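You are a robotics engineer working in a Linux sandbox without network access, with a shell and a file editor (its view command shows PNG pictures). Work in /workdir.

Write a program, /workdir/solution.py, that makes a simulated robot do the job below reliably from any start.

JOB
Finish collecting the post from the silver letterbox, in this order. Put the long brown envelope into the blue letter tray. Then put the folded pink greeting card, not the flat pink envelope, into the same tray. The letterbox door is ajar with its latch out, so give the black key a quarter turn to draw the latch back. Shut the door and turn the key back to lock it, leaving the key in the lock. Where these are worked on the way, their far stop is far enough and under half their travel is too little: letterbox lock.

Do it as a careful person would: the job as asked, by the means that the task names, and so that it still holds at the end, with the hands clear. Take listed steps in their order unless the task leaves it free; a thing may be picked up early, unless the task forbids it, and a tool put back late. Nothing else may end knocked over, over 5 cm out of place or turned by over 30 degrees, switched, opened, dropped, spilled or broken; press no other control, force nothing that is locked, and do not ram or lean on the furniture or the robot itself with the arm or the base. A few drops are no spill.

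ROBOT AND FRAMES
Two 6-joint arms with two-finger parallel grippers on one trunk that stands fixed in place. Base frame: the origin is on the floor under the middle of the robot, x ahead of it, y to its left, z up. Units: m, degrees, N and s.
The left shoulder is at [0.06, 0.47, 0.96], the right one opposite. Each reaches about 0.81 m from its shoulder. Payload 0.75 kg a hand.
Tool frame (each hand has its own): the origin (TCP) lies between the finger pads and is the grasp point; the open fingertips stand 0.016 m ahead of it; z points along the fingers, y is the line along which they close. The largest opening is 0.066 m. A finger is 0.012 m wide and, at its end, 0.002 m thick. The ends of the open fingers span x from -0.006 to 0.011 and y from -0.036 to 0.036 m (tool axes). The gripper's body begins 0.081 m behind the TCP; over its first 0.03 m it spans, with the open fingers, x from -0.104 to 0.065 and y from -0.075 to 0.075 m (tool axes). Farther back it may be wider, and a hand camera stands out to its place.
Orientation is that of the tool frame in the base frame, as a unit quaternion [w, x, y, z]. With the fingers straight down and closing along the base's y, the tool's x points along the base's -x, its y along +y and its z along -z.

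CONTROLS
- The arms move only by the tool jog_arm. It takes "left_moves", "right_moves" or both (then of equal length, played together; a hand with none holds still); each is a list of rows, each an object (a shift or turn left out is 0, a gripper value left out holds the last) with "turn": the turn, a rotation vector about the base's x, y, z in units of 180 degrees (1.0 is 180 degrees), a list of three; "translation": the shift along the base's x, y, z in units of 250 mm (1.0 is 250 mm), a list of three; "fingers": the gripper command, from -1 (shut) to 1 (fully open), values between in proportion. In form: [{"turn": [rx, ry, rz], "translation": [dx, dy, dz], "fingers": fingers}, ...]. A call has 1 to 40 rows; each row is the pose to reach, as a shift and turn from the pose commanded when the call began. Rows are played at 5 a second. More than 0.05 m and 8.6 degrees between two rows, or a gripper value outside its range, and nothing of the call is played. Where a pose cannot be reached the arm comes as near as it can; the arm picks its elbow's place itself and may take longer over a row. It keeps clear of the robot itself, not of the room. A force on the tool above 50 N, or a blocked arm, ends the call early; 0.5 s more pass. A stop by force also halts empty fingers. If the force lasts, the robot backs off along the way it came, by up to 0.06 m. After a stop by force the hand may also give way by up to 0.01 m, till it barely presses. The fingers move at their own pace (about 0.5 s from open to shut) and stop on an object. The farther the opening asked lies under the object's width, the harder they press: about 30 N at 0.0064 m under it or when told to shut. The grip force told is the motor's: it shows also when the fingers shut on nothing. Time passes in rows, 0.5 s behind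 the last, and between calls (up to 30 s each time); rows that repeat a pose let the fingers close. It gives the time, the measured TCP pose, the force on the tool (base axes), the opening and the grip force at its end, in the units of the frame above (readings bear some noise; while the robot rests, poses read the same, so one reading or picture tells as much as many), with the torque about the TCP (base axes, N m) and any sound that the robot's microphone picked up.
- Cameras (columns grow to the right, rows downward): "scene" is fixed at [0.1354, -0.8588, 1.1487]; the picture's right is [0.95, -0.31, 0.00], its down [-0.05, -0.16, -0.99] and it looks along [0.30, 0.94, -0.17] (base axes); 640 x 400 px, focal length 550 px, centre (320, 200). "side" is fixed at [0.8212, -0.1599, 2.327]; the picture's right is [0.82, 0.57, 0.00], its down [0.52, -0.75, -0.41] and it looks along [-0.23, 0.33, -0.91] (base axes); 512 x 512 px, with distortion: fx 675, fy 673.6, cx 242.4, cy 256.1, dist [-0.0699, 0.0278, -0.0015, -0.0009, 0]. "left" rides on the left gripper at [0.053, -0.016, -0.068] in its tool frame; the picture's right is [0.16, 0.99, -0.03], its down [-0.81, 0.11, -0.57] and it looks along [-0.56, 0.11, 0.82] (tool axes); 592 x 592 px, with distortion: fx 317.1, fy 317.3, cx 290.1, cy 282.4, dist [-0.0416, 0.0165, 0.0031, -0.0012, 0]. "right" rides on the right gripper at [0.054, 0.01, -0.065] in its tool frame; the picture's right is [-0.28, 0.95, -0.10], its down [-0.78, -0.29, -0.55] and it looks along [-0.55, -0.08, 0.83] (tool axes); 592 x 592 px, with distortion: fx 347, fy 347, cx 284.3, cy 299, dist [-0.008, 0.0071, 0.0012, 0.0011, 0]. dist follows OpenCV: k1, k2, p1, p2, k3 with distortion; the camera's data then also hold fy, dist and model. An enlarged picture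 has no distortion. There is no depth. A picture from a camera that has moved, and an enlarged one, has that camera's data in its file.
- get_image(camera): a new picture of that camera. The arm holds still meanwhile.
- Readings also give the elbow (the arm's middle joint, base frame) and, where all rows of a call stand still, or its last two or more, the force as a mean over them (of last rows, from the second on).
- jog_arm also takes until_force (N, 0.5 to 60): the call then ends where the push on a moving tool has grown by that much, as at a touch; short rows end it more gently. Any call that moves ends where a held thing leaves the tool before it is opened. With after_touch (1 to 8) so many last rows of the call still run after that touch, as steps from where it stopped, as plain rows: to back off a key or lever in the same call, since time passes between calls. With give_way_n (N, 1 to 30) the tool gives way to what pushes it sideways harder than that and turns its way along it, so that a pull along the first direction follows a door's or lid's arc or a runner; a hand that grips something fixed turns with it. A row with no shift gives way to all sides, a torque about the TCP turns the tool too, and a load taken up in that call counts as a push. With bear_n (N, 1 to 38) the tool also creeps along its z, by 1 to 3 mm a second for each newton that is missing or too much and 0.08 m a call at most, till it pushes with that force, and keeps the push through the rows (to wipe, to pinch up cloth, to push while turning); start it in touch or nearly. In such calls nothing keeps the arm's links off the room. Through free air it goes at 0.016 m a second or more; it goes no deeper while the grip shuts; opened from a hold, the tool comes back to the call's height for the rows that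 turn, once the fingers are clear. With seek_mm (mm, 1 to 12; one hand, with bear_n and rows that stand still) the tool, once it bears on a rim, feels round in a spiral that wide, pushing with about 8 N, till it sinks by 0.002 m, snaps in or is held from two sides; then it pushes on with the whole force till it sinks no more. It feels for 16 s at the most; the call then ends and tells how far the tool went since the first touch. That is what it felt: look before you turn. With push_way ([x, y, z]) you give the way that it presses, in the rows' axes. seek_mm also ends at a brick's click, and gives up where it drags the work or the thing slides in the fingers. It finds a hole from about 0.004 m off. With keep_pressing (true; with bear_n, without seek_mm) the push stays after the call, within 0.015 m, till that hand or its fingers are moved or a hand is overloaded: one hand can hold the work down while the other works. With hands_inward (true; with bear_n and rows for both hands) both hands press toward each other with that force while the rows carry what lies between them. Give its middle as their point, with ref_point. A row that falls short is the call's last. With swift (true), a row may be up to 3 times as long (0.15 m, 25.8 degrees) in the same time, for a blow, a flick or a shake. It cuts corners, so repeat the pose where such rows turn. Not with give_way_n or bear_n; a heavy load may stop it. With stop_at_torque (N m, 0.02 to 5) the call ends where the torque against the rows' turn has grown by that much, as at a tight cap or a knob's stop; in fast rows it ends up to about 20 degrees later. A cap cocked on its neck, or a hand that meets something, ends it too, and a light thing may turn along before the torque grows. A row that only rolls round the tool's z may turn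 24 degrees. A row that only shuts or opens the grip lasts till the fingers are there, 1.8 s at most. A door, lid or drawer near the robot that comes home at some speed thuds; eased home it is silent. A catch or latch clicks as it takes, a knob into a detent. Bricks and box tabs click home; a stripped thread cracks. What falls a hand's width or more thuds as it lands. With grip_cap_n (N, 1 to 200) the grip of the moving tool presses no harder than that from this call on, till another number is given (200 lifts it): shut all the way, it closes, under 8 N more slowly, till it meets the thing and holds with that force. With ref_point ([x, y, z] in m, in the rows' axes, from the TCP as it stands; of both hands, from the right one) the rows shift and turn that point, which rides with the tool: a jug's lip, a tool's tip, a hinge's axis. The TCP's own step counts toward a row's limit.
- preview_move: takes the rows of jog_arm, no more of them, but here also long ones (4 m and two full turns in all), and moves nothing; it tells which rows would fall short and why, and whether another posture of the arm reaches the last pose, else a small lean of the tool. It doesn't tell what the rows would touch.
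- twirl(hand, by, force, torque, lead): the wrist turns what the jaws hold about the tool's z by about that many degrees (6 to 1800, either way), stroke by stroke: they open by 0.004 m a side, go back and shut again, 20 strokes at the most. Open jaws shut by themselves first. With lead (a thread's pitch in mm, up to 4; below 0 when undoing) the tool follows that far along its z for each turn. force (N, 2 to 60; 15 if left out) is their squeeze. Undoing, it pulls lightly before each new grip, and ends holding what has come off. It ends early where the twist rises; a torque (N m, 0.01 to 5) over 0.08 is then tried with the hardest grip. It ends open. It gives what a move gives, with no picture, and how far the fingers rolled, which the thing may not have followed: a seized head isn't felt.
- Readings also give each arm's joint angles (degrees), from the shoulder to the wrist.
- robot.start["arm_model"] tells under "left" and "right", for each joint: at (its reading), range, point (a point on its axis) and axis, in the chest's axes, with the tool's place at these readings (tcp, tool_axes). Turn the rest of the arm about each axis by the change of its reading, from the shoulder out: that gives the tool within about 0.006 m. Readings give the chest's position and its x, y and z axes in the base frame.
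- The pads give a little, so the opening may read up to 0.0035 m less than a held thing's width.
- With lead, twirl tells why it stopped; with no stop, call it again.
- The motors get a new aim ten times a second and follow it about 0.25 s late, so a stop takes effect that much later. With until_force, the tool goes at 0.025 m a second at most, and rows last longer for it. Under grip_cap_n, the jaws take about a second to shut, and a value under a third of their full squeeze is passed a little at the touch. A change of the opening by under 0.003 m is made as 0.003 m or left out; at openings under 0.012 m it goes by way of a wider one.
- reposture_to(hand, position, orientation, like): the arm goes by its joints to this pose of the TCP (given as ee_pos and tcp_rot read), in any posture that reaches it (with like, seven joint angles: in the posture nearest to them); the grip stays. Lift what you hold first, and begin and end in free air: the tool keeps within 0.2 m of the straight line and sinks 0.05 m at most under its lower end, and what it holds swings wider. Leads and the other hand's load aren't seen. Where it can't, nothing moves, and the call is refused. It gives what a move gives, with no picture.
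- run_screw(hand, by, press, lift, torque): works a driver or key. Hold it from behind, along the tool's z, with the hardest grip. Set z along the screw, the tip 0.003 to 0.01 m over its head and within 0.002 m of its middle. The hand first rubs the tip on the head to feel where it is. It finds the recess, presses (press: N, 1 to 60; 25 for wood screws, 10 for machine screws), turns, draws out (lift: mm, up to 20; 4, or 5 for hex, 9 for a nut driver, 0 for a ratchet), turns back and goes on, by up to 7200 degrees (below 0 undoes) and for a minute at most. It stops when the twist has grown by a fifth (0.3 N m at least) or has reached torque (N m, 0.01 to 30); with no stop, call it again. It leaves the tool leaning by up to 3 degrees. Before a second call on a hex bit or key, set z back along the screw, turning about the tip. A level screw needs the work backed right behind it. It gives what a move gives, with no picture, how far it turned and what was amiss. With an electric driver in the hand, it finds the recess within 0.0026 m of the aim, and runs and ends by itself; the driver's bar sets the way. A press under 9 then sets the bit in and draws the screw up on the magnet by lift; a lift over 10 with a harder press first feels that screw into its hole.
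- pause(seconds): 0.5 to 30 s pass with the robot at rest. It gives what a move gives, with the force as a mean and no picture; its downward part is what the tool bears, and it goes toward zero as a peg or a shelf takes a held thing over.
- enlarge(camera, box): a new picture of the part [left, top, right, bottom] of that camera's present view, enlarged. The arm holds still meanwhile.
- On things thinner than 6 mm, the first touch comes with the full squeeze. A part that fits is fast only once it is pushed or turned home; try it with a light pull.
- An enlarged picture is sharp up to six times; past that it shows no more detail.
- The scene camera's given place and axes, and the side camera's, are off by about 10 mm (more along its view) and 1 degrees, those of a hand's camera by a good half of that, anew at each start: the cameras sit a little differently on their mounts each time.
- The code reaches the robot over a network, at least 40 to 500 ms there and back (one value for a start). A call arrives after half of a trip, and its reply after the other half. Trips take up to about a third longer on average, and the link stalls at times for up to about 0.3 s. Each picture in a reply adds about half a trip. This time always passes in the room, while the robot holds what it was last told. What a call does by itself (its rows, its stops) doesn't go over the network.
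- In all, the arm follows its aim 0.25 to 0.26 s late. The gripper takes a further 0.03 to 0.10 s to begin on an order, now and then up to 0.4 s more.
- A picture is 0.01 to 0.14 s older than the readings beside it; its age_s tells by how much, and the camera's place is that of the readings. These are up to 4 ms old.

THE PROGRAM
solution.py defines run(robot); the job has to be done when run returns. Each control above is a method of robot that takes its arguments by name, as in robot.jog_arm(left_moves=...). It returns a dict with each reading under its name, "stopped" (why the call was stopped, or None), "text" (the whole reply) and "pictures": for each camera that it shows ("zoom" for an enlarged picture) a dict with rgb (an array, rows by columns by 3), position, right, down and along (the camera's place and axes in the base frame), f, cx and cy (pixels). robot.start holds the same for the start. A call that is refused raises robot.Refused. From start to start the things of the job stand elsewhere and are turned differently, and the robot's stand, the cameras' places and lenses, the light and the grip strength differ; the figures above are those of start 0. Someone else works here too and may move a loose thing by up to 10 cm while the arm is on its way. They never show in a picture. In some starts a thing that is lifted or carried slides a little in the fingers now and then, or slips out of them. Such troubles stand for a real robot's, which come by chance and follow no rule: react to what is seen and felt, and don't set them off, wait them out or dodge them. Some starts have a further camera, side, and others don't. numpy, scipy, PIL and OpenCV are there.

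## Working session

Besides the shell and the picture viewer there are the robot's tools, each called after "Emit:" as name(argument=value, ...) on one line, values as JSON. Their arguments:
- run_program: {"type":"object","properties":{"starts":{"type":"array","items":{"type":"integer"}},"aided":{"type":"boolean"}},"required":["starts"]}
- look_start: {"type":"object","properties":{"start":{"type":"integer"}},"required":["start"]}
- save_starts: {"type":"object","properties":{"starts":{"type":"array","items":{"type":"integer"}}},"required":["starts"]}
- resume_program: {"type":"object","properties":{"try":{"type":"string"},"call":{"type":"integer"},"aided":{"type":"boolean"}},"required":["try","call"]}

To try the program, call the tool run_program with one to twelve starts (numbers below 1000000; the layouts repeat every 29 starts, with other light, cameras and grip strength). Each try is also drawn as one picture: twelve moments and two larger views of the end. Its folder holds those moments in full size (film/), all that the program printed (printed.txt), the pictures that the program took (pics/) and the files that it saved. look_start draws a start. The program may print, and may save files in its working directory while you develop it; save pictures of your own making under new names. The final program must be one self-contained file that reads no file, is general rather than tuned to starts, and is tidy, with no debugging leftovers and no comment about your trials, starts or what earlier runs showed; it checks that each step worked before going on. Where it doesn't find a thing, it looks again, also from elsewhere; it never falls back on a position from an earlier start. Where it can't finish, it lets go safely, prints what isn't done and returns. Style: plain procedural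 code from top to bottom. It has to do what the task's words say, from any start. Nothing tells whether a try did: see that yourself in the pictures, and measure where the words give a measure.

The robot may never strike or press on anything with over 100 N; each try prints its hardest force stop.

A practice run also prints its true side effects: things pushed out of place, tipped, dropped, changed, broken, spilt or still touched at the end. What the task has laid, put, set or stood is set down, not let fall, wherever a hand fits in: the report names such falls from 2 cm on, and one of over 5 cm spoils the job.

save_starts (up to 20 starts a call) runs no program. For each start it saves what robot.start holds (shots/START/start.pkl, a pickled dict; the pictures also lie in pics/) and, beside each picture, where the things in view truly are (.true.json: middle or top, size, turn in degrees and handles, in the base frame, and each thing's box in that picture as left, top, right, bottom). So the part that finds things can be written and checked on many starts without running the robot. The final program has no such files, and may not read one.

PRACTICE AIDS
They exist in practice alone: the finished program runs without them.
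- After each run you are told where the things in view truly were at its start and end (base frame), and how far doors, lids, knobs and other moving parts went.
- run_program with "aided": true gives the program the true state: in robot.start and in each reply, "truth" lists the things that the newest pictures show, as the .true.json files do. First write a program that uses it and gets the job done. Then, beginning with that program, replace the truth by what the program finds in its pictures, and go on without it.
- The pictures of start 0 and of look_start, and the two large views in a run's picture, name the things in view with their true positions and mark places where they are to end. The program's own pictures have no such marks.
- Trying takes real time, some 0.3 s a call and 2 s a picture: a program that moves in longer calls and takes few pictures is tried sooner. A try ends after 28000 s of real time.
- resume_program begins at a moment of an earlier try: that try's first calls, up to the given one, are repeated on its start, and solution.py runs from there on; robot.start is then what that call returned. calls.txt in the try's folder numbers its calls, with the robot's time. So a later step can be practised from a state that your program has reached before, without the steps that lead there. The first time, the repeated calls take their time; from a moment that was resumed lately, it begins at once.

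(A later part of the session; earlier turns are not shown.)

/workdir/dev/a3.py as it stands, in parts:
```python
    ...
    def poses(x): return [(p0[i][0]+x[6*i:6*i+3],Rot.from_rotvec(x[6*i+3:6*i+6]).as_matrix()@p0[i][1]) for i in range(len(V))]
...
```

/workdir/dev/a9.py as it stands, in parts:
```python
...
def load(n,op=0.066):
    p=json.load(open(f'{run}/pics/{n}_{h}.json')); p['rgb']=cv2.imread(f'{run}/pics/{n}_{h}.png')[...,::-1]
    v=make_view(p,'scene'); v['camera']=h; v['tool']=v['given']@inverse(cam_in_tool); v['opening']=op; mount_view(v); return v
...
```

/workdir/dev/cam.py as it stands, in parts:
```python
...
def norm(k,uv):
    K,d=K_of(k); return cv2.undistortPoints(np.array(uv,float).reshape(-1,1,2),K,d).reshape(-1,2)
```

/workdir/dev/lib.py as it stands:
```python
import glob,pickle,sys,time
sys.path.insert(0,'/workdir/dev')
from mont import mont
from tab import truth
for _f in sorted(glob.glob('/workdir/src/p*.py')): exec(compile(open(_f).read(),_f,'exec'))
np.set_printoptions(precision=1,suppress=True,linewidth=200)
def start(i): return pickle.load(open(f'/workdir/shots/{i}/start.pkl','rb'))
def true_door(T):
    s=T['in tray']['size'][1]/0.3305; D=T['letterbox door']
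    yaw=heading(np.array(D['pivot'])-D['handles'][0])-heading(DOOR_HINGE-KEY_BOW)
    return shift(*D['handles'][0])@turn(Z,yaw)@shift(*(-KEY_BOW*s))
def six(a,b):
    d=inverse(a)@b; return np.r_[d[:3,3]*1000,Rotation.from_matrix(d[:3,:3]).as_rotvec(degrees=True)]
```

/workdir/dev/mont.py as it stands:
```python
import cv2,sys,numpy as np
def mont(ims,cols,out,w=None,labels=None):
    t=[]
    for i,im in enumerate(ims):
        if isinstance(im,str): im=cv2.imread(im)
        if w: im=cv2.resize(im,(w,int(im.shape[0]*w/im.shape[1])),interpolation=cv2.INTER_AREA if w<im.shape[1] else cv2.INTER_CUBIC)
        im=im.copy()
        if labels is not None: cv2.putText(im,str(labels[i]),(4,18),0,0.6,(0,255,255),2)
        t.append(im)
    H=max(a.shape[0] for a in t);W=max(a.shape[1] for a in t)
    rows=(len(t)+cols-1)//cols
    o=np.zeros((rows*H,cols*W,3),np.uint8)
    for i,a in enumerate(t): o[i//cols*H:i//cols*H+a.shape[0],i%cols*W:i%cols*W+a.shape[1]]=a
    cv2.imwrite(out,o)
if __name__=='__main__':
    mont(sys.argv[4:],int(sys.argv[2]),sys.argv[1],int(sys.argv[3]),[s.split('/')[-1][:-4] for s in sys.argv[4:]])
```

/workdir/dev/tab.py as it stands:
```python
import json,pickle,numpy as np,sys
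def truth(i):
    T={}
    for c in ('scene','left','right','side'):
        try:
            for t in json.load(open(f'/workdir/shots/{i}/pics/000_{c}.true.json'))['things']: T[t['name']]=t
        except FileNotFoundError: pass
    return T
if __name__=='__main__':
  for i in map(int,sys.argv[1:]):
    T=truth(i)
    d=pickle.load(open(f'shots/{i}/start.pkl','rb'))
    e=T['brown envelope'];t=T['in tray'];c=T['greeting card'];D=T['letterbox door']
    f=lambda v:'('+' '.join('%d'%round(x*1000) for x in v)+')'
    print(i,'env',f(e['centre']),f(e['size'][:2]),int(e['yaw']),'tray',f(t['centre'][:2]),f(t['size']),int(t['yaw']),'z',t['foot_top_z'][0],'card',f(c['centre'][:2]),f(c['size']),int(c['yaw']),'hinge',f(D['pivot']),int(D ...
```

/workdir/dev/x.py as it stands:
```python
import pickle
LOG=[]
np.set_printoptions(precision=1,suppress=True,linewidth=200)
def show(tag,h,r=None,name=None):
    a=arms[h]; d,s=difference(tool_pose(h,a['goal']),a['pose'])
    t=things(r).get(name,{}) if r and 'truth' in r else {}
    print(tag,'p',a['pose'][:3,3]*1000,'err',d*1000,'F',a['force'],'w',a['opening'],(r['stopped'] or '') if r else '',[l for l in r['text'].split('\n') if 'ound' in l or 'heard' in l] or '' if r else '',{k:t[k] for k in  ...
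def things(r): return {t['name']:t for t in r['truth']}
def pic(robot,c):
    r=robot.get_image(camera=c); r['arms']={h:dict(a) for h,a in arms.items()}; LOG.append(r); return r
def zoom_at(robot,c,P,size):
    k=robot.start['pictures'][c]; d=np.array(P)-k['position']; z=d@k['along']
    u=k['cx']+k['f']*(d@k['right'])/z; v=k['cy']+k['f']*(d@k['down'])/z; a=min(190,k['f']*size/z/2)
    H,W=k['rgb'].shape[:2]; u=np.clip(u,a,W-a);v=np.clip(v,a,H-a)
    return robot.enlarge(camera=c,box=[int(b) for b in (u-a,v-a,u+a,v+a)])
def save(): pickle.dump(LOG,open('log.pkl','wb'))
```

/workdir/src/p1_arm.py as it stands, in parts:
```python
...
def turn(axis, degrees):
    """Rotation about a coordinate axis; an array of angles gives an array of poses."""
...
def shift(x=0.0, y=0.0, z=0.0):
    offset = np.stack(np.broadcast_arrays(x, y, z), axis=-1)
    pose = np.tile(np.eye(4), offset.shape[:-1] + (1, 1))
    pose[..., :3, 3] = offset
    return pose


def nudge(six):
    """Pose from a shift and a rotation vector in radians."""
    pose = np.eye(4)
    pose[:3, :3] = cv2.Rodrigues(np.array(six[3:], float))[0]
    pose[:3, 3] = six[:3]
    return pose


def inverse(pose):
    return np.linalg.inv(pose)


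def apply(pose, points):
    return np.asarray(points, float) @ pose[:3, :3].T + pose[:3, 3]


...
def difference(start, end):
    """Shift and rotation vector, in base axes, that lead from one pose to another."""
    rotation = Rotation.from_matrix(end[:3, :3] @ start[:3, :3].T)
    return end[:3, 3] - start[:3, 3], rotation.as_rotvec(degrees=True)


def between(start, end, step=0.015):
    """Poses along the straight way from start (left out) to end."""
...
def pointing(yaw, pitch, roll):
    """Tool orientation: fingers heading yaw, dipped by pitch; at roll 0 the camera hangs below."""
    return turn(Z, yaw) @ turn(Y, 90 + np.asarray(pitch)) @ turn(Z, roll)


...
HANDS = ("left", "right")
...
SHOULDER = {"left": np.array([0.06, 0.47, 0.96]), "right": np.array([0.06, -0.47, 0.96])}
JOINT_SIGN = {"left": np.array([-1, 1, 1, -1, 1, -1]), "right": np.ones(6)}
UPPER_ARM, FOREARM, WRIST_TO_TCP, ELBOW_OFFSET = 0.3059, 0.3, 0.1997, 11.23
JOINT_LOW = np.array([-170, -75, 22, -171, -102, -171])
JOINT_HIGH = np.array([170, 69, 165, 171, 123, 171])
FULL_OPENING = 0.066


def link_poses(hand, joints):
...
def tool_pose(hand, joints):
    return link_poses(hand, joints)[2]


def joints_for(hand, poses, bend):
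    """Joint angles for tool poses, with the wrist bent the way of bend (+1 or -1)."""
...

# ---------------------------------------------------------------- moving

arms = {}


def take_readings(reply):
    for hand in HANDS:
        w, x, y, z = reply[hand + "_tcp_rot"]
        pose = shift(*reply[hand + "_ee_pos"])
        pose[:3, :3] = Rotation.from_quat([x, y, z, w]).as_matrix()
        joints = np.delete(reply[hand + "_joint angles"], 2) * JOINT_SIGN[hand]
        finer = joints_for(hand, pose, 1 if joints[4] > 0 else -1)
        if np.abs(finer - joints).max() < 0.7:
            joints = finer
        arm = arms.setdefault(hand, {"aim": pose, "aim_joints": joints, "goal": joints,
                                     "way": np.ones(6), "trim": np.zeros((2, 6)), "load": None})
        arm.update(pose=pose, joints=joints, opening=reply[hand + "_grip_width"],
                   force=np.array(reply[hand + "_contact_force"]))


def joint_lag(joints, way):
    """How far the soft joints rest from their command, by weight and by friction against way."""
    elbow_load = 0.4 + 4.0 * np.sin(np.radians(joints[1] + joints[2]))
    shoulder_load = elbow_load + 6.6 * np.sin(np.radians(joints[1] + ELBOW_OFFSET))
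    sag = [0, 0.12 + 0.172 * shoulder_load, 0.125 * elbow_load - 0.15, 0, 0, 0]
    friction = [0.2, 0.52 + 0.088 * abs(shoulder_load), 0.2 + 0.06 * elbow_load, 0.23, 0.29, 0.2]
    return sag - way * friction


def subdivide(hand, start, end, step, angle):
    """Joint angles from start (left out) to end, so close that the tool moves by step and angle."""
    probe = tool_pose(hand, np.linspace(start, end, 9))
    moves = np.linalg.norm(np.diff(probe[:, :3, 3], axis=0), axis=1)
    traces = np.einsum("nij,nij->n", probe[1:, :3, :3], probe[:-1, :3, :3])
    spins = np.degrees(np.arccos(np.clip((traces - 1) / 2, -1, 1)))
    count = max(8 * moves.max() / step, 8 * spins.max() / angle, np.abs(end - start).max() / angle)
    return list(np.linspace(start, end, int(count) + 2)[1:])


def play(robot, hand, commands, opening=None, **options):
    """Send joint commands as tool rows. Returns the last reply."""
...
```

```bash
cd /workdir && cat > dev/a10.py <<'E'
from lib import *
np.set_printoptions(precision=2)
D=pickle.load(open('runs/013_start9/D.pkl','rb'))
for k in (2,4):
    B=D[4+17*k:4+17*(k+1)]; q0=B[1][2]; print(q0)
    for b in B: print(f'{b[0]:5}',b[3]-q0,' e',b[3]-b[2])
for b in D[-9:]: print(b[0],b[3]-b[2])
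for st in (9,5,7):
    D=pickle.load(open(f'runs/013_start{st}/D.pkl','rb'))
    for k in range(16):
        B=D[4+17*k:4+17*(k+1)]; e=[b[3]-b[2] for b in B]
        if st==9 or k in (2,4,10,12): print(st,B[0][1][0],B[1][2],'mid',(e[1]+e[15])/2,'f',(e[15]-e[1])/2)
E
python3 dev/a10.py
```

```text
[  0.  25.  75. -30.  80. -60.]
   -5 [-4.71 -4.77 -4.22 -4.75 -5.1  -4.31]  e [ 0.29  0.23  0.78  0.25 -0.1   0.69]
    0 [-0.22  0.28 -0.31 -0.13 -0.21 -0.23]  e [-0.22  0.28 -0.31 -0.13 -0.21 -0.23]
  0.3 [ 0.19  0.43  0.28  0.14 -0.05  0.09]  e [-0.11  0.13 -0.02 -0.16 -0.35 -0.21]
  0.6 [0.37 0.88 0.61 0.58 0.3  0.68]  e [-0.23  0.28  0.01 -0.02 -0.3   0.08]
  0.7 [0.5  1.09 0.52 0.71 0.66 0.57]  e [-0.2   0.39 -0.18  0.01 -0.04 -0.13]
  0.3 [0.48 1.01 0.69 0.59 0.49 0.47]  e [0.18 0.71 0.39 0.29 0.19 0.17]
 -0.1 [ 0.04  1.02  0.46  0.25  0.24 -0.22]  e [ 0.14  1.12  0.56  0.35  0.34 -0.12]
 -0.5 [-0.18  1.02  0.15 -0.36 -0.14 -0.27]  e [0.32 1.52 0.65 0.14 0.36 0.23]
 -0.9 [-0.73  1.06 -0.37 -0.56 -0.44 -1.16]  e [ 0.17  1.96  0.53  0.34  0.46 -0.26]
 -1.4 [-1.29  1.   -0.56 -0.86 -1.26 -1.33]  e [0.11 2.4  0.84 0.54 0.14 0.07]
 -1.9 [-1.59  0.73 -1.02 -1.89 -1.76 -1.69]  e [0.31 2.63 0.88 0.01 0.14 0.21]
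 -2.4 [-2.13  0.38 -1.79 -2.23 -1.89 -2.14]  e [0.27 2.78 0.61 0.17 0.51 0.26]
 -2.9 [-2.69 -0.1  -2.31 -2.56 -2.65 -2.93]  e [ 0.21  2.8   0.59  0.34  0.25 -0.03]
 -3.0 [-2.82 -0.2  -2.43 -2.67 -2.54 -2.94]  e [0.18 2.8  0.57 0.33 0.46 0.06]
 -3.1 [-2.92 -0.47 -2.49 -2.91 -2.99 -3.02]  e [0.18 2.63 0.61 0.19 0.11 0.08]
   -5 [-4.8  -2.5  -4.15 -4.59 -4.68 -4.73]  e [0.2  2.5  0.85 0.41 0.32 0.27]
    0 [-0.12  0.01  0.09 -0.05 -0.38 -0.1 ]  e [-0.12  0.01  0.09 -0.05 -0.38 -0.1 ]
[  0.  35. 120.  40. -70.  50.]
   -5 [-4.74 -4.77 -4.49 -4.99 -4.66 -5.39]  e [ 0.26  0.23  0.51  0.01  0.34 -0.39]
    0 [-0.28  0.16 -0.42 -0.17 -0.02 -0.07]  e [-0.28  0.16 -0.42 -0.17 -0.02 -0.07]
  0.3 [ 0.19  0.44 -0.06  0.65  0.46 -0.  ]  e [-0.11  0.14 -0.36  0.35  0.16 -0.3 ]
  0.6 [0.39 0.76 0.34 0.64 0.67 0.71]  e [-0.21  0.16 -0.26  0.04  0.07  0.11]
  0.7 [0.44 0.98 0.39 0.65 0.72 0.9 ]  e [-0.26  0.28 -0.31 -0.05  0.02  0.2 ]
  0.3 [0.43 1.03 0.51 0.61 0.68 0.68]  e [0.13 0.73 0.21 0.31 0.38 0.38]
 -0.1 [0.08 1.05 0.49 0.22 0.46 0.1 ]  e [0.18 1.15 0.59 0.32 0.56 0.2 ]
 -0.5 [-0.47  1.05  0.37 -0.77  0.01 -0.24]  e [ 0.03  1.55  0.87 -0.27  0.51  0.26]
 -0.9 [-0.62  1.08 -0.22 -0.6  -0.48 -0.74]  e [0.28 1.98 0.68 0.3  0.42 0.16]
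 -1.4 [-1.13  0.87 -0.69 -1.18 -0.82 -1.16]  e [0.27 2.27 0.71 0.22 0.58 0.24]
 -1.9 [-1.75  0.37 -1.22 -1.72 -1.43 -1.96]  e [ 0.15  2.27  0.68  0.18  0.47 -0.06]
 -2.4 [-2.17  0.06 -1.66 -1.96 -2.03 -2.21]  e [0.23 2.46 0.74 0.44 0.37 0.19]
 -2.9 [-2.93 -0.54 -2.06 -3.1  -2.34 -2.66]  e [-0.03  2.36  0.84 -0.2   0.56  0.24]
 -3.0 [-2.94 -0.5  -2.53 -2.77 -2.39 -2.76]  e [0.06 2.5  0.47 0.23 0.61 0.24]
 -3.1 [-2.95 -0.56 -2.53 -2.95 -2.7  -2.86]  e [0.15 2.54 0.57 0.15 0.4  0.24]
   -5 [-4.7  -2.61 -4.23 -4.36 -4.35 -5.02]  e [ 0.3   2.39  0.77  0.64  0.65 -0.02]
    0 [-0.19  0.06 -0.28  0.23  0.09 -0.21]  e [-0.19  0.06 -0.28  0.23  0.09 -0.21]
a [-0.2   0.18  0.74 -0.27  0.34 -0.41]
b [ 0.09  2.63  0.82  0.33  0.44 -0.13]
stop [ 7.9  10.31  8.69  8.04  8.29  7.71]
hold [0. 0. 0. 0. 0. 0.]
c [0.31 2.16 0.14 0.21 0.69 0.06]
d [-0.06 -0.79 -0.15 -0.02 -0.36 -0.07]
rep [-0.05  0.01  0.13 -0.13 -0.22  0.04]
c [0.17 2.4  1.09 0.12 0.19 0.34]
d [-0.27  0.03  0.15 -0.14 -0.26 -0.34]
9 l [  0. -15.  95.   0.  80.   0.] mid [ 0.02  0.64  0.41 -0.13  0.13 -0.17] f [0.27 1.02 0.28 0.22 0.38 0.19]
9 l [ 0. 10. 85. 20. 70. 30.] mid [ 0.15  1.28  0.22 -0.28  0.08  0.21] f [0.26 1.11 0.35 0.01 0.44 0.32]
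9 l [  0.  25.  75. -30.  80. -60.] mid [-0.01  1.39  0.27  0.14  0.06  0.02] f [0.21 1.11 0.58 0.27 0.27 0.25]
9 l [  0.  10. 125. -40. -50. -50.] mid [ 0.19  0.92  0.53  0.18  0.42 -0.34] f [ 0.3   1.2   0.53  0.34  0.12 -0.01]
9 l [  0.  35. 120.  40. -70.  50.] mid [ 0.01  1.27  0.18  0.24  0.31 -0.05] f [0.29 1.11 0.6  0.41 0.33 0.03]
9 l [  0. -25. 135.  60. -30.  90.] mid [-0.01  0.51  0.58  0.32  0.24 -0.13] f [ 0.22  0.58  0.24  0.68  0.43 -0.5 ]
9 l [ 0. 20. 70. 60. 30. 90.] mid [ 0.01  1.43  0.41 -0.01  0.17 -0.15] f [0.08 1.24 0.32 0.23 0.58 0.13]
9 l [ 0. 30. 50. 10. 95.  0.] mid [ 0.1   1.43  0.26 -0.21  0.18  0.01] f [0.26 1.07 0.7  0.04 0.13 0.25]
9 l [ -5. -20.  90.  -5.  75.  -5.] mid [ 0.26  1.58  0.67 -0.04  0.39  0.36] f [-0.12  0.13 -0.3  -0.11  0.14 -0.14]
9 r [-5.  5. 80. 15. 65. 25.] mid [ 0.17  1.09  0.82 -0.33  0.24 -0.09] f [-0.06  1.13 -0.37  0.12  0.11  0.32]
9 r [ -5.  20.  70. -35.  75. -65.] mid [0.12 1.54 0.52 0.39 0.12 0.17] f [-0.05  1.27 -0.16 -0.02  0.27 -0.11]
9 r [ -5.   5. 120. -45. -55. -55.] mid [ 0.34  2.13  0.36  0.41  0.57 -0.39] f [-0.13 -0.05  0.35 -0.38 -0.07  0.39]
9 r [ -5.  30. 115.  35. -75.  45.] mid [ 0.13  1.19  0.66  0.12  0.44 -0.11] f [-0.    0.99 -0.07  0.24  0.07  0.24]
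9 r [ -5. -30. 130.  55. -35.  85.] mid [ 0.16  1.51  0.37  0.   -0.16  0.04] f [-0.11 -0.09  0.31  0.25  0.42  0.03]
9 r [-5. 15. 65. 55. 25. 85.] mid [ 0.14  1.32  1.09  0.22 -0.01 -0.45] f [ 0.03  1.3  -0.35 -0.38  0.31  0.3 ]
9 r [-5. 25. 45.  5. 90. -5.] mid [0.12 1.41 0.31 0.11 0.24 0.12] f [ 0.    1.14 -0.45 -0.15  0.37 -0.05]
5 l [  0.  25.  75. -30.  80. -60.] mid [ 0.02  1.5   0.26  0.2   0.04 -0.11] f [0.24 1.25 0.51 0.22 0.5  0.16]
5 l [  0.  35. 120.  40. -70.  50.] mid [0.01 1.45 0.07 0.31 0.25 0.08] f [0.2  1.31 0.48 0.24 0.16 0.24]
5 r [ -5.  20.  70. -35.  75. -65.] mid [0.24 1.4  0.68 0.2  0.18 0.19] f [-0.    1.13 -0.18 -0.14  0.18 -0.16]
5 r [ -5.  30. 115.  35. -75.  45.] mid [ 0.06  1.11  0.75  0.05  0.59 -0.1 ] f [ 0.04  0.99 -0.07  0.16 -0.06  0.18]
7 l [  0.  25.  75. -30.  80. -60.] mid [ 0.07  1.46  0.14  0.14  0.25 -0.03] f [0.21 1.21 0.44 0.25 0.44 0.23]
7 l [  0.  35. 120.  40. -70.  50.] mid [-0.1   1.27  0.4  -0.05  0.06  0.24] f [ 0.28  0.89  0.71  0.44  0.36 -0.03]
7 r [ -5.  20.  70. -35.  75. -65.] mid [0.18 0.83 0.85 0.37 0.13 0.17] f [ 0.01  0.66 -0.1  -0.02  0.2  -0.03]
7 r [ -5.  30. 115.  35. -75.  45.] mid [ 0.09  1.25  0.81 -0.2   0.36 -0.04] f [-0.07  1.06  0.06 -0.12 -0.05  0.19]
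```

```bash
cd /workdir && cat > dev/a10.py <<'E'
from lib import *
np.set_printoptions(precision=2)
def raw(b): return np.delete(b[4],2)*JOINT_SIGN[b[1]]
D=pickle.load(open('runs/013_start9/D.pkl','rb'))
for k in (4,):
    B=D[4+17*k:4+17*(k+1)]; q0=B[1][2]; print(q0)
    for b in B: print(f'{b[0]:5}',raw(b)-q0,' e',raw(b)-b[2],'fk-read',six(tool_pose(b[1],b[3]),tool_pose(b[1],raw(b))))
for b in D[-9:]: print(b[0],raw(b)-b[2])
print(np.std([six(tool_pose(b[1],b[3]),tool_pose(b[1],raw(b))) for b in D],axis=0))
for k in range(8):
    R=[]
    for st in (9,5,7):
        D=pickle.load(open(f'runs/013_start{st}/D.pkl','rb'))
        for o in (4,4+17*8+1):
            B=D[o+17*k:o+17*(k+1)]; e=np.array([raw(b)-b[2] for b in B])
            R.append([e[[1,2,3,4,16]].mean(0),e[[12,13,14,15]].mean(0)])
    R=np.array(R); print(B[1][2],'\n  +',R[:,0].mean(0),R[:,0].std(0),'\n  -',R[:,1].mean(0),R[:,1].std(0))
E
python3 dev/a10.py
```

```text
[  0.  35. 120.  40. -70.  50.]
   -5 [-4.8 -4.8 -4.4 -5.1 -4.6 -5.3]  e [ 0.2  0.2  0.6 -0.1  0.4 -0.3] fk-read [-0.18 -0.38 -0.09  0.03  0.08  0.01]
    0 [-0.3  0.1 -0.4 -0.3  0.1  0. ]  e [-0.3  0.1 -0.4 -0.3  0.1  0. ] fk-read [ 0.25  0.24  0.03 -0.01  0.14  0.05]
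  0.3 [0.2 0.4 0.  0.6 0.5 0. ]  e [-0.1  0.1 -0.3  0.3  0.2 -0.3] fk-read [ 0.12  0.08 -0.21  0.    0.07 -0.03]
  0.6 [0.4 0.8 0.3 0.6 0.7 0.7]  e [-0.2  0.2 -0.3  0.   0.1  0.1] fk-read [ 0.44 -0.07  0.08 -0.    0.06 -0.02]
  0.7 [0.4 1.  0.4 0.6 0.7 1. ]  e [-0.3  0.3 -0.3 -0.1  0.   0.3] fk-read [-0.19 -0.17  0.1  -0.01 -0.01  0.07]
  0.3 [0.4 1.  0.5 0.6 0.7 0.7]  e [0.1 0.7 0.2 0.3 0.4 0.4] fk-read [-0.26  0.14  0.18 -0.   -0.02  0.04]
 -0.1 [0.1 1.  0.5 0.1 0.5 0.2]  e [0.2 1.1 0.6 0.2 0.6 0.3] fk-read [ 0.38  0.53 -0.08 -0.07  0.12  0.08]
 -0.5 [-0.4  1.   0.4 -0.6  0.  -0.3]  e [ 0.1  1.5  0.9 -0.1  0.5  0.2] fk-read [-0.09  0.15 -0.31  0.05 -0.07  0.01]
 -0.9 [-0.6  1.  -0.2 -0.6 -0.4 -0.7]  e [0.3 1.9 0.7 0.3 0.5 0.2] fk-read [ 0.1   0.47 -0.08  0.    0.05  0.08]
 -1.4 [-1.1  0.8 -0.7 -1.1 -0.8 -1.2]  e [0.3 2.2 0.7 0.3 0.6 0.2] fk-read [-0.14  0.51 -0.   -0.01 -0.05  0.03]
 -1.9 [-1.7  0.4 -1.2 -1.7 -1.4 -1.9]  e [0.2 2.3 0.7 0.2 0.5 0. ] fk-read [ 0.5  -0.34 -0.27  0.06  0.07  0.03]
 -2.4 [-2.2  0.1 -1.7 -2.  -2.  -2.1]  e [0.2 2.5 0.7 0.4 0.4 0.3] fk-read [ 0.05 -0.2   0.25  0.01  0.02  0.1 ]
 -2.9 [-2.9 -0.5 -2.1 -3.1 -2.4 -2.6]  e [ 0.   2.4  0.8 -0.2  0.5  0.3] fk-read [ 0.24  0.1  -0.   -0.05 -0.01  0.06]
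 -3.0 [-2.9 -0.5 -2.5 -2.8 -2.4 -2.7]  e [0.1 2.5 0.5 0.2 0.6 0.3] fk-read [ 0.35  0.1  -0.27 -0.03  0.06  0.03]
 -3.1 [-3.  -0.6 -2.5 -3.  -2.7 -2.8]  e [0.1 2.5 0.6 0.1 0.4 0.3] fk-read [-0.4   0.03  0.1  -0.02 -0.01  0.04]
   -5 [-4.7 -2.6 -4.2 -4.5 -4.5 -4.9]  e [0.3 2.4 0.8 0.5 0.5 0.1] fk-read [ 0.01  0.42 -0.11 -0.17  0.01  0.06]
    0 [-0.2  0.  -0.2  0.2  0.1 -0.2]  e [-0.2  0.  -0.2  0.2  0.1 -0.2] fk-read [-0.22  0.07 -0.2   0.01  0.02 -0.01]
a [-0.2  0.1  0.8 -0.3  0.3 -0.4]
b [0.1 2.7 0.8 0.2 0.4 0. ]
stop [ 7.9 10.4  8.6  8.   8.4  7.9]
hold [-0.    0.09 -0.09 -0.04  0.11  0.19]
c [ 0.2   2.19  0.11  0.36  0.71 -0.01]
d [-0.1  -0.81 -0.19  0.06 -0.29 -0.11]
rep [-0.    0.09  0.01 -0.14 -0.09  0.09]
c [0.2  2.49 0.91 0.06 0.31 0.39]
d [-0.3  -0.01  0.11 -0.04 -0.19 -0.31]
[0.28 0.31 0.24 0.06 0.07 0.08]
[  0. -15.  95.   0.  80.   0.] 
  + [-0.16 -0.03 -0.16 -0.2  -0.05 -0.1 ] [0.06 0.12 0.13 0.03 0.07 0.1 ] 
  - [0.14 1.63 0.7  0.09 0.45 0.12] [0.09 0.11 0.1  0.12 0.05 0.11]
[ 0. 10. 85. 20. 70. 30.] 
  + [-0.09  0.23 -0.18 -0.32 -0.08 -0.01] [0.02 0.03 0.09 0.04 0.09 0.08] 
  - [0.15 2.33 0.65 0.04 0.44 0.19] [0.05 0.11 0.16 0.07 0.11 0.11]
[  0.  25.  75. -30.  80. -60.] 
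  + [-0.3  -0.11 -0.22 -0.42 -0.18  0.16] [0.36 0.73 0.4  0.75 0.21 0.68] 
  - [0.2  2.5  0.63 0.3  0.37 0.08] [0.03 0.35 0.07 0.05 0.07 0.09]
[  0.  10. 125. -40. -50. -50.] 
  + [-0.11  0.16 -0.16 -0.01 -0.06 -0.48] [0.03 0.06 0.07 0.11 0.02 0.11] 
  - [ 0.3   2.03  0.89  0.21  0.55 -0.12] [0.05 0.1  0.07 0.16 0.13 0.15]
[  0.  35. 120.  40. -70.  50.] 
  + [-0.18  0.23 -0.22 -0.01 -0.02 -0.04] [0.08 0.07 0.09 0.13 0.09 0.09] 
  - [0.16 2.32 0.7  0.28 0.5  0.13] [0.03 0.14 0.07 0.1  0.03 0.11]
[  0. -25. 135.  60. -30.  90.] 
  + [-0.1  -0.13  0.03 -0.1  -0.16  0.13] [0.06 0.04 0.1  0.16 0.09 0.08] 
  - [0.12 1.23 0.93 0.26 0.36 0.09] [0.09 0.06 0.09 0.16 0.1  0.14]
[ 0. 20. 70. 60. 30. 90.] 
  + [-0.1   0.25  0.17  0.08 -0.2  -0.42] [0.02 0.04 0.18 0.22 0.05 0.24] 
  - [ 0.12  2.6   0.93  0.22  0.4  -0.27] [0.03 0.1  0.13 0.17 0.09 0.14]
[ 0. 30. 50. 10. 95.  0.] 
  + [-0.11  0.28  0.04 -0.26 -0.11 -0.12] [0.04 0.05 0.13 0.05 0.08 0.08] 
  - [0.18 2.73 0.46 0.04 0.45 0.13] [0.06 0.12 0.28 0.07 0.13 0.05]
```

```bash
cd /workdir
python3 - <<'E'
import re
s=open('/workdir/src/p1_arm.py').read()
i=s.index('# ---------------------------------------------------------------- moving')
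s=s[:i]+'''# ---------------------------------------------------------------- moving

arms = {hand: {"trim": np.zeros(6)} for hand in HANDS}


def take_readings(reply):
    for hand in HANDS:
        w, x, y, z = reply[hand + "_tcp_rot"]
        pose = shift(*reply[hand + "_ee_pos"])
        pose[:3, :3] = Rotation.from_quat([x, y, z, w]).as_matrix()
        joints = np.delete(reply[hand + "_joint angles"], 2) * JOINT_SIGN[hand]
        finer = joints_for(hand, pose, 1 if joints[4] > 0 else -1)
        arms[hand].update(pose=pose, opening=reply[hand + "_grip_width"],
                          joints=finer if np.abs(finer - joints).max() < 0.7 else joints)


def command_for(hand, joints, way):
    """The command that brings the soft joints to these angles, moving each the given way."""
    load = 0.4 + 4.0 * np.sin(np.radians(joints[1] + joints[2]))
    load += 6.6 * np.sin(np.radians(joints[1] + ELBOW_OFFSET))
    sag = np.array([0, 0.17 + 0.159 * load, 0.3, 0, 0.17, 0])
    friction = np.array([0.14, 0.44 + 0.089 * abs(load), 0.42, 0.15, 0.27, 0.1])
    return joints - sag - arms[hand]["trim"] + way * friction


def reset_aim(robot, hand):
    """Command the pose that the arm rests in, so that later rows count from a known pose."""
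    arm = arms[hand]
    arm["aim"] = command_for(hand, arm["joints"], 0)
    pose = tool_pose(hand, arm["aim"])
    x, y, z, w = Rotation.from_matrix(pose[:3, :3]).as_quat()
    try:
        take_readings(robot.reposture_to(
            hand=hand, position=pose[:3, 3].tolist(), orientation=[w, x, y, z],
            like=np.insert(arm["aim"] * JOINT_SIGN[hand], 2, 0).tolist()))
    except robot.Refused:
        arm["aim"] = arm["joints"]


def subdivide(hand, start, end, step, angle):
    """Joint angles from start (left out) to end, so close that the tool moves by step and angle."""
    probe = tool_pose(hand, np.linspace(start, end, 9))
    moves = np.linalg.norm(np.diff(probe[:, :3, 3], axis=0), axis=1)
    traces = np.einsum("nij,nij->n", probe[1:, :3, :3], probe[:-1, :3, :3])
    spins = np.degrees(np.arccos(np.clip((traces - 1) / 2, -1, 1)))
    count = max(8 * moves.max() / step, 8 * spins.max() / angle, np.abs(end - start).max() / angle)
    return list(np.linspace(start, end, int(count) + 2)[1:])


def play(robot, hand, commands, opening=None):
    """Send joint commands as tool rows. Returns whether all of them were played."""
    arm = arms[hand]
    for first in range(0, len(commands), 40):
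        chunk, rows = commands[first:first + 40], []
        for pose in tool_pose(hand, chunk):
            move, spin = difference(tool_pose(hand, arm["aim"]), pose)
            rows.append({"translation": (move / 0.25).tolist(), "turn": (spin / 180).tolist()})
            if opening is not None:
                rows[-1]["fingers"] = float(2 * opening / FULL_OPENING - 1)
        reply = robot.jog_arm(**{hand + "_moves": rows})
        take_readings(reply)
        arm["aim"] = chunk[-1]
        if reply["stopped"]:
            print(reply["stopped"])
            reset_aim(robot, hand)
            return False
    return True


def follow(robot, hand, path, step=0.035, opening=None):
    """Move through joint angles. Returns whether the move ran to its end."""
    arm = arms[hand]
    previous = resting = arm["joints"]
    commands, way = [arm["aim"]], np.zeros(6)
    for corner in path:
        for previous in subdivide(hand, previous, corner, step, min(7.5, 3 + 200 * step)):
            moving = np.abs(previous - resting) > 0.1
            way = np.where(moving, np.sign(previous - resting), way)
            resting = np.where(moving, previous, resting)
            commands += subdivide(hand, commands[-1], command_for(hand, previous, way), 0.048, 8.3)
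    return play(robot, hand, commands[1:], opening)


def straight_path(hand, joints, poses, step=0.015):
    """Joint angles that lead the tool from a posture straight through the poses."""
    way = [tool_pose(hand, joints)]
    for pose in np.reshape(poses, (-1, 4, 4)):
        way.extend(between(way[-1], pose, step))
    path = joints_for(hand, np.array(way[1:]), np.sign(joints[4]))
    return np.unwrap(np.vstack([joints, path]), period=360, axis=0)[1:]


def glide(robot, hand, poses, step=0.015, opening=None):
    path = straight_path(hand, arms[hand]["joints"], poses, step)
    return follow(robot, hand, np.clip(path, JOINT_LOW - 2, JOINT_HIGH + 1), 1.2 * step, opening)


def aimed_by_wrist(hand, pose):
    """The pose nearest to the given one at the pads that leaves shoulder and elbow at rest."""
    wrist = apply(arms[hand]["pose"], [0, 0, -WRIST_TO_TCP])
    arm = pose[:3, :3] @ (PADS + [0, 0, WRIST_TO_TCP])
    wanted = apply(pose, PADS) - wrist
    aimed = nudge([*wrist, *np.cross(arm, wanted) / (arm @ wanted)])
    aimed[:3, :3] = aimed[:3, :3] @ pose[:3, :3]
    return aimed @ shift(z=WRIST_TO_TCP)


def pads_miss(hand, pose):
    """How far the pads lie beside and short of their place in the given pose."""
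    miss = apply(inverse(arms[hand]["pose"]) @ pose, PADS) - PADS
    return np.hypot(*miss[:2]), miss[2]


def settle(robot, hand, pose, tolerance=0.002):
    """Go to a pose in free air and correct until the readings agree with it."""
    arm = arms[hand]
    for _ in range(8):
        beside, short = pads_miss(hand, pose)
        turned = np.linalg.norm(difference(arm["pose"], pose)[1])
        if beside > 0.008 or abs(short) > 1.5 * tolerance or turned > 4:
            goal = straight_path(hand, arm["joints"], pose)[-1]
            if not glide(robot, hand, pose):
                return False
            arm["trim"] = np.clip(arm["trim"] + 0.3 * np.clip(arm["joints"] - goal, -1, 1), -1.5, 1.5)
        elif beside > tolerance:
            glide(robot, hand, aimed_by_wrist(hand, pose))
        else:
            break
    return np.hypot(*pads_miss(hand, pose)) < 0.005


def set_opening(robot, hand, opening):
    return play(robot, hand, [command_for(hand, arms[hand]["joints"], 0)] * 3, opening)
'''
s=s.replace("FULL_OPENING = 0.066\n","FULL_OPENING = 0.066\nPADS = np.array([0.0025, 0, 0.013])  # where the fingers pinch, in the tool frame\n")
open('/workdir/src/p1_arm.py','w').write(s)
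E
cat > dev/e12.py <<'E'
def run(robot):
    take_readings(robot.start); S={'start':robot.start,'views':[]}
    def look(h,yaw,pitch):
        yaw=yaw*(-1 if h=='left' else 1)
        return joints_for(h,shift(*SHOULDER[h])@turn(Z,yaw)@shift(0.25,0,0.32-(pitch-62)*0.002)@pointing(0,pitch,0),1)
    for h in HANDS:
        reset_aim(robot,h); follow(robot,h,[look(h,10,62)])
    def snap(c):
        S['views'].append((c,robot.get_image(camera=c)['pictures'][c],{h:dict(a) for h,a in arms.items()}))
    for c in robot.start['pictures']:
        if c not in HANDS: snap(c)
    for h in HANDS:
        snap(h)
        for a in ((50,62),(25,82)):
            follow(robot,h,[look(h,*a)]); snap(h)
        follow(robot,h,[look(h,10,62)])
    pickle.dump(S,open('survey.pkl','wb'))
E
cat src/p1* dev/x.py dev/e12.py > solution.py; python3 - <<'E'
import sys; sys.path.insert(0,'/workdir/dev')
from lib import *
for p in (62,82): print(joints_for('left',shift(*SHOULDER['left'])@shift(0.25,0,0.32-(p-62)*0.002)@pointing(0,p,0),1))
D=pickle.load(open('runs/013_start5/D.pkl','rb')); print([(b[0],b[5]) for b in D[-6:]])
E
```

```text
[  0.  -24.2  72.9   0.  103.4   0. ]
[  0.  -15.6  70.4   0.  117.2   0. ]
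[('hold', 292.4), ('c', 293.8), ('d', 295.1), ('rep', 295.9), ('c', 297.5), ('d', 298.9)]
```

Emit:
run_program(starts=[0,1,2,3,6,8,12,15,16,22,28,19], aided=true)

```text
start 0: the program ran to its end; ended at 24 s after 18 calls; force stops 0; side effects: none; picture: runs/014_start0/film.png
truly, at the start (base frame, m): brown envelope middle [0.563, 0.387, 0.968], turned -44.0 degrees; in tray middle [0.408, 0.649, 0.718], turned 127.0 degrees; greeting card middle [0.487, 0.051, 0.758], turned 110.0 degrees; letterbox lock middle [0.546, 0.252, 0.824], turned to 0.0 degrees (shut 0.0, open 90.0); letterbox door middle [0.517, 0.31, 0.819], turned to 25.0 degrees (shut 0.0, open 112.0); black key middle [0.529, 0.254, 0.824], turned 21.0 degrees
truly, at the end (base frame, m): brown envelope middle [0.563, 0.387, 0.968], turned -44.0 degrees; in tray middle [0.408, 0.649, 0.718], turned 127.0 degrees; greeting card middle [0.487, 0.051, 0.758], turned 110.0 degrees; letterbox lock middle [0.546, 0.252, 0.824], turned to 0.0 degrees (shut 0.0, open 90.0); letterbox door middle [0.517, 0.31, 0.819], turned to 25.0 degrees (shut 0.0, open 112.0)
truly, parts that move: letterbox lock turns from 0 (shut) to 90 (open) degrees: 0 at the start, 0 to 0 on the way, 0 at the end; letterbox door turns from 0 (shut) to 112 (open) degrees: 25 at the start, 25 to 25 on the way, 25 at the end

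start 1: the program ran to its end; ended at 19 s after 18 calls; force stops 0; side effects: none; picture: runs/014_start1/film.png
truly, at the start (base frame, m): brown envelope middle [0.663, -0.139, 1.042], turned -96.0 degrees; in tray middle [0.472, 0.233, 0.773], turned 60.0 degrees; greeting card middle [0.385, -0.301, 0.817], turned -12.0 degrees; letterbox lock middle [0.538, -0.216, 0.887], turned to 0.0 degrees (shut 0.0, open 90.0); letterbox door middle [0.567, -0.153, 0.882], turned to 25.0 degrees (shut 0.0, open 112.0); black key middle [0.528, -0.2, 0.887], turned -31.0 degrees; letterbox middle [0.649, -0.169, 0.891], turned -96.0 degrees
truly, at the end (base frame, m): brown envelope middle [0.663, -0.139, 1.042], turned -96.0 degrees; in tray middle [0.472, 0.233, 0.773], turned 60.0 degrees; greeting card middle [0.385, -0.301, 0.817], turned -12.0 degrees; letterbox lock middle [0.538, -0.216, 0.887], turned to 0.0 degrees (shut 0.0, open 90.0); letterbox door middle [0.567, -0.153, 0.882], turned to 25.0 degrees (shut 0.0, open 112.0)
truly, parts that move: letterbox lock turns from 0 (shut) to 90 (open) degrees: 0 at the start, 0 to 0 on the way, 0 at the end; letterbox door turns from 0 (shut) to 112 (open) degrees: 25 at the start, 25 to 25 on the way, 25 at the end

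start 2: the program ran to its end; ended at 15 s after 18 calls; force stops 0; side effects: none; picture: runs/014_start2/film.png
truly, at the start (base frame, m): brown envelope middle [0.435, 0.487, 0.975], turned -48.0 degrees; in tray middle [0.148, 0.662, 0.725], turned 143.0 degrees; greeting card middle [0.309, 0.054, 0.765], turned -91.0 degrees; letterbox lock middle [0.408, 0.354, 0.831], turned to 0.0 degrees (shut 0.0, open 90.0); letterbox door middle [0.383, 0.413, 0.826], turned to 25.0 degrees (shut 0.0, open 112.0); letterbox middle [0.446, 0.459, 0.834], turned -48.0 degrees; black key middle [0.391, 0.357, 0.831], turned 17.0 degrees
truly, at the end (base frame, m): brown envelope middle [0.435, 0.487, 0.975], turned -48.0 degrees; in tray middle [0.148, 0.662, 0.725], turned 143.0 degrees; greeting card middle [0.309, 0.054, 0.765], turned -91.0 degrees; letterbox lock middle [0.408, 0.354, 0.831], turned to 0.0 degrees (shut 0.0, open 90.0); letterbox door middle [0.383, 0.413, 0.826], turned to 25.0 degrees (shut 0.0, open 112.0)
truly, parts that move: letterbox lock turns from 0 (shut) to 90 (open) degrees: 0 at the start, 0 to 0 on the way, 0 at the end; letterbox door turns from 0 (shut) to 112 (open) degrees: 25 at the start, 25 to 25 on the way, 25 at the end

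start 3: the program ran to its end; ended at 16 s after 18 calls; force stops 0; side effects: none; picture: runs/014_start3/film.png
truly, at the start (base frame, m): brown envelope middle [0.361, 0.642, 1.054], turned -41.0 degrees; in tray middle [0.08, 0.86, 0.785], turned 129.0 degrees; greeting card middle [0.459, 0.184, 0.828], turned -38.0 degrees; letterbox lock middle [0.353, 0.496, 0.899], turned to 0.0 degrees (shut 0.0, open 90.0); letterbox door middle [0.318, 0.556, 0.894], turned to 25.0 degrees (shut 0.0, open 112.0); black key middle [0.335, 0.496, 0.899], turned 24.0 degrees; letterbox middle [0.378, 0.614, 0.902], turned -41.0 degrees
truly, at the end (base frame, m): brown envelope middle [0.361, 0.642, 1.054], turned -41.0 degrees; in tray middle [0.08, 0.86, 0.785], turned 129.0 degrees; greeting card middle [0.459, 0.184, 0.828], turned -38.0 degrees; letterbox lock middle [0.353, 0.496, 0.899], turned to 0.0 degrees (shut 0.0, open 90.0); letterbox door middle [0.318, 0.556, 0.894], turned to 25.0 degrees (shut 0.0, open 112.0); black key middle [0.335, 0.496, 0.899], turned 24.0 degrees; letterbox middle [0.378, 0.614, 0.902], turned -41.0 degrees
truly, parts that move: letterbox lock turns from 0 (shut) to 90 (open) degrees: 0 at the start, 0 to 0 on the way, 0 at the end; letterbox door turns from 0 (shut) to 112 (open) degrees: 25 at the start, 25 to 25 on the way, 25 at the end

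start 6: the program ran to its end; ended at 16 s after 18 calls; force stops 0; side effects: none; picture: runs/014_start6/film.png
truly, at the start (base frame, m): brown envelope middle [0.506, -0.494, 0.988], turned -141.0 degrees; in tray middle [0.652, -0.117, 0.734], turned 48.0 degrees; greeting card middle [0.263, -0.233, 0.775], turned -168.0 degrees; letterbox lock middle [0.372, -0.462, 0.842], turned to 0.0 degrees (shut 0.0, open 90.0); letterbox door middle [0.433, -0.439, 0.837], turned to 25.0 degrees (shut 0.0, open 112.0); black key middle [0.376, -0.445, 0.842], turned -76.0 degrees; letterbox middle [0.477, -0.505, 0.845], turned -141.0 degrees
truly, at the end (base frame, m): brown envelope middle [0.506, -0.494, 0.988], turned -141.0 degrees; in tray middle [0.652, -0.117, 0.734], turned 48.0 degrees; greeting card middle [0.263, -0.233, 0.775], turned -168.0 degrees; letterbox door middle [0.433, -0.439, 0.837], turned to 25.0 degrees (shut 0.0, open 112.0); black key middle [0.376, -0.445, 0.842], turned -76.0 degrees
truly, parts that move: letterbox lock turns from 0 (shut) to 90 (open) degrees: 0 at the start, 0 to 0 on the way, 0 at the end; letterbox door turns from 0 (shut) to 112 (open) degrees: 25 at the start, 25 to 25 on the way, 25 at the end

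start 8: the program ran to its end; ended at 19 s after 18 calls; force stops 0; side effects: none; picture: runs/014_start8/film.png
truly, at the start (base frame, m): brown envelope middle [0.627, 0.026, 0.953], turned -89.0 degrees; in tray middle [0.432, 0.325, 0.71], turned 92.0 degrees; greeting card middle [0.384, -0.348, 0.749], turned -126.0 degrees; letterbox lock middle [0.523, -0.055, 0.813], turned to 0.0 degrees (shut 0.0, open 90.0); letterbox door middle [0.542, 0.005, 0.808], turned to 25.0 degrees (shut 0.0, open 112.0); black key middle [0.512, -0.042, 0.813], turned -24.0 degrees; letterbox middle [0.618, -0.001, 0.816], turned -89.0 degrees
truly, at the end (base frame, m): brown envelope middle [0.627, 0.026, 0.953], turned -89.0 degrees; in tray middle [0.432, 0.325, 0.71], turned 92.0 degrees; greeting card middle [0.384, -0.348, 0.749], turned -126.0 degrees; letterbox lock middle [0.523, -0.055, 0.813], turned to 0.0 degrees (shut 0.0, open 90.0); letterbox door middle [0.542, 0.005, 0.808], turned to 25.0 degrees (shut 0.0, open 112.0)
truly, parts that move: letterbox lock turns from 0 (shut) to 90 (open) degrees: 0 at the start, 0 to 0 on the way, 0 at the end; letterbox door turns from 0 (shut) to 112 (open) degrees: 25 at the start, 25 to 25 on the way, 25 at the end

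start 12: the program ran to its end; ended at 20 s after 18 calls; force stops 0; side effects: none; picture: runs/014_start12/film.png
truly, at the start (base frame, m): brown envelope middle [0.62, 0.007, 0.933], turned -96.0 degrees; in tray middle [0.55, 0.315, 0.693], turned -94.0 degrees; greeting card middle [0.499, -0.248, 0.732], turned 95.0 degrees; letterbox lock middle [0.509, -0.059, 0.795], turned to 0.0 degrees (shut 0.0, open 90.0); letterbox door middle [0.535, -0.003, 0.79], turned to 25.0 degrees (shut 0.0, open 112.0); black key middle [0.5, -0.045, 0.795], turned -31.0 degrees
truly, at the end (base frame, m): brown envelope middle [0.62, 0.007, 0.933], turned -96.0 degrees; in tray middle [0.55, 0.315, 0.693], turned -94.0 degrees; greeting card middle [0.499, -0.248, 0.732], turned 95.0 degrees; letterbox lock middle [0.509, -0.059, 0.795], turned to 0.0 degrees (shut 0.0, open 90.0); letterbox door middle [0.535, -0.003, 0.79], turned to 25.0 degrees (shut 0.0, open 112.0)
truly, parts that move: letterbox lock turns from 0 (shut) to 90 (open) degrees: 0 at the start, 0 to 0 on the way, 0 at the end; letterbox door turns from 0 (shut) to 112 (open) degrees: 25 at the start, 25 to 25 on the way, 25 at the end

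start 15: the program ran to its end; ended at 21 s after 18 calls; force stops 0; side effects: none; picture: runs/014_start15/film.png
truly, at the start (base frame, m): brown envelope middle [0.622, -0.025, 0.935], turned -94.0 degrees; in tray middle [0.609, 0.285, 0.692], turned 17.0 degrees; greeting card middle [0.394, -0.35, 0.731], turned -87.0 degrees; letterbox lock middle [0.512, -0.096, 0.795], turned to 0.0 degrees (shut 0.0, open 90.0); letterbox door middle [0.536, -0.038, 0.79], turned to 25.0 degrees (shut 0.0, open 112.0); black key middle [0.502, -0.082, 0.795], turned -29.0 degrees; letterbox middle [0.611, -0.051, 0.798], turned -94.0 degrees
truly, at the end (base frame, m): brown envelope middle [0.622, -0.025, 0.935], turned -94.0 degrees; in tray middle [0.609, 0.285, 0.692], turned 17.0 degrees; greeting card middle [0.394, -0.35, 0.731], turned -87.0 degrees; letterbox lock middle [0.512, -0.096, 0.795], turned to 0.0 degrees (shut 0.0, open 90.0); letterbox door middle [0.536, -0.038, 0.79], turned to 25.0 degrees (shut 0.0, open 112.0)
truly, parts that move: letterbox lock turns from 0 (shut) to 90 (open) degrees: 0 at the start, 0 to 0 on the way, 0 at the end; letterbox door turns from 0 (shut) to 112 (open) degrees: 25 at the start, 25 to 25 on the way, 25 at the end

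start 16: the program ran to its end; ended at 19 s after 18 calls; force stops 0; side effects: none; picture: runs/014_start16/film.png
truly, at the start (base frame, m): brown envelope middle [0.462, 0.457, 0.961], turned -47.0 degrees; in tray middle [0.18, 0.657, 0.712], turned -161.0 degrees; greeting card middle [0.444, 0.122, 0.751], turned -46.0 degrees; letterbox lock middle [0.438, 0.324, 0.817], turned to 0.0 degrees (shut 0.0, open 90.0); letterbox door middle [0.412, 0.383, 0.812], turned to 25.0 degrees (shut 0.0, open 112.0); black key middle [0.421, 0.327, 0.817], turned 18.0 degrees; letterbox middle [0.474, 0.43, 0.82], turned -47.0 degrees
truly, at the end (base frame, m): brown envelope middle [0.462, 0.457, 0.961], turned -47.0 degrees; in tray middle [0.18, 0.657, 0.712], turned -161.0 degrees; greeting card middle [0.444, 0.122, 0.751], turned -46.0 degrees; letterbox lock middle [0.438, 0.324, 0.817], turned to 0.0 degrees (shut 0.0, open 90.0); letterbox door middle [0.412, 0.383, 0.812], turned to 25.0 degrees (shut 0.0, open 112.0)
truly, parts that move: letterbox lock turns from 0 (shut) to 90 (open) degrees: 0 at the start, 0 to 0 on the way, 0 at the end; letterbox door turns from 0 (shut) to 112 (open) degrees: 25 at the start, 25 to 25 on the way, 25 at the end

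start 22: the program ran to its end; ended at 19 s after 18 calls; force stops 0; side effects: none; picture: runs/014_start22/film.png
truly, at the start (base frame, m): brown envelope middle [0.684, -0.396, 1.074], turned -96.0 degrees; in tray middle [0.562, -0.038, 0.799], turned -47.0 degrees; greeting card middle [0.424, -0.786, 0.844], turned -17.0 degrees; letterbox lock middle [0.556, -0.474, 0.916], turned to 0.0 degrees (shut 0.0, open 90.0); letterbox door middle [0.586, -0.41, 0.91], turned to 25.0 degrees (shut 0.0, open 112.0); black key middle [0.546, -0.459, 0.915], turned -31.0 degrees
truly, at the end (base frame, m): brown envelope middle [0.684, -0.396, 1.074], turned -96.0 degrees; in tray middle [0.562, -0.038, 0.799], turned -47.0 degrees; greeting card middle [0.424, -0.786, 0.844], turned -17.0 degrees; letterbox lock middle [0.556, -0.474, 0.916], turned to 0.0 degrees (shut 0.0, open 90.0); letterbox door middle [0.586, -0.41, 0.91], turned to 25.0 degrees (shut 0.0, open 112.0); black key middle [0.546, -0.459, 0.915], turned -31.0 degrees
truly, parts that move: letterbox lock turns from 0 (shut) to 90 (open) degrees: 0 at the start, 0 to 0 on the way, 0 at the end; letterbox door turns from 0 (shut) to 112 (open) degrees: 25 at the start, 25 to 25 on the way, 25 at the end

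start 28: the program ran to its end; ended at 16 s after 18 calls; force stops 0; side effects: none; picture: runs/014_start28/film.png
truly, at the start (base frame, m): brown envelope middle [0.621, -0.247, 1.051], turned -135.0 degrees; in tray middle [0.657, 0.212, 0.779], turned -4.0 degrees; greeting card middle [0.336, -0.13, 0.823], turned -110.0 degrees; letterbox lock middle [0.474, -0.228, 0.894], turned to 0.0 degrees (shut 0.0, open 90.0); letterbox door middle [0.537, -0.197, 0.889], turned to 25.0 degrees (shut 0.0, open 112.0); black key middle [0.476, -0.209, 0.894], turned -70.0 degrees; letterbox middle [0.59, -0.263, 0.898], turned -135.0 degrees
truly, at the end (base frame, m): brown envelope middle [0.621, -0.247, 1.051], turned -135.0 degrees; in tray middle [0.657, 0.212, 0.779], turned -4.0 degrees; greeting card middle [0.336, -0.13, 0.823], turned -110.0 degrees; letterbox lock middle [0.474, -0.228, 0.894], turned to 0.0 degrees (shut 0.0, open 90.0); letterbox door middle [0.537, -0.197, 0.889], turned to 25.0 degrees (shut 0.0, open 112.0)
truly, parts that move: letterbox lock turns from 0 (shut) to 90 (open) degrees: 0 at the start, 0 to 0 on the way, 0 at the end; letterbox door turns from 0 (shut) to 112 (open) degrees: 25 at the start, 25 to 25 on the way, 25 at the end

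start 19: the program ran to its end; ended at 24 s after 18 calls; force stops 0; side effects: none; picture: runs/014_start19/film.png
truly, at the start (base frame, m): brown envelope middle [0.631, 0.071, 0.963], turned -86.0 degrees; in tray middle [0.522, 0.376, 0.713], turned -86.0 degrees; greeting card middle [0.409, -0.135, 0.753], turned 83.0 degrees; letterbox lock middle [0.529, -0.018, 0.819], turned to 0.0 degrees (shut 0.0, open 90.0); letterbox door middle [0.545, 0.045, 0.814], turned to 25.0 degrees (shut 0.0, open 112.0); black key middle [0.517, -0.005, 0.819], turned -21.0 degrees
truly, at the end (base frame, m): brown envelope middle [0.631, 0.071, 0.963], turned -86.0 degrees; in tray middle [0.522, 0.376, 0.713], turned -86.0 degrees; greeting card middle [0.409, -0.135, 0.753], turned 83.0 degrees; letterbox lock middle [0.529, -0.018, 0.819], turned to 0.0 degrees (shut 0.0, open 90.0); letterbox door middle [0.545, 0.045, 0.814], turned to 25.0 degrees (shut 0.0, open 112.0)
truly, parts that move: letterbox lock turns from 0 (shut) to 90 (open) degrees: 0 at the start, 0 to 0 on the way, 0 at the end; letterbox door turns from 0 (shut) to 112 (open) degrees: 25 at the start, 25 to 25 on the way, 25 at the end
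```

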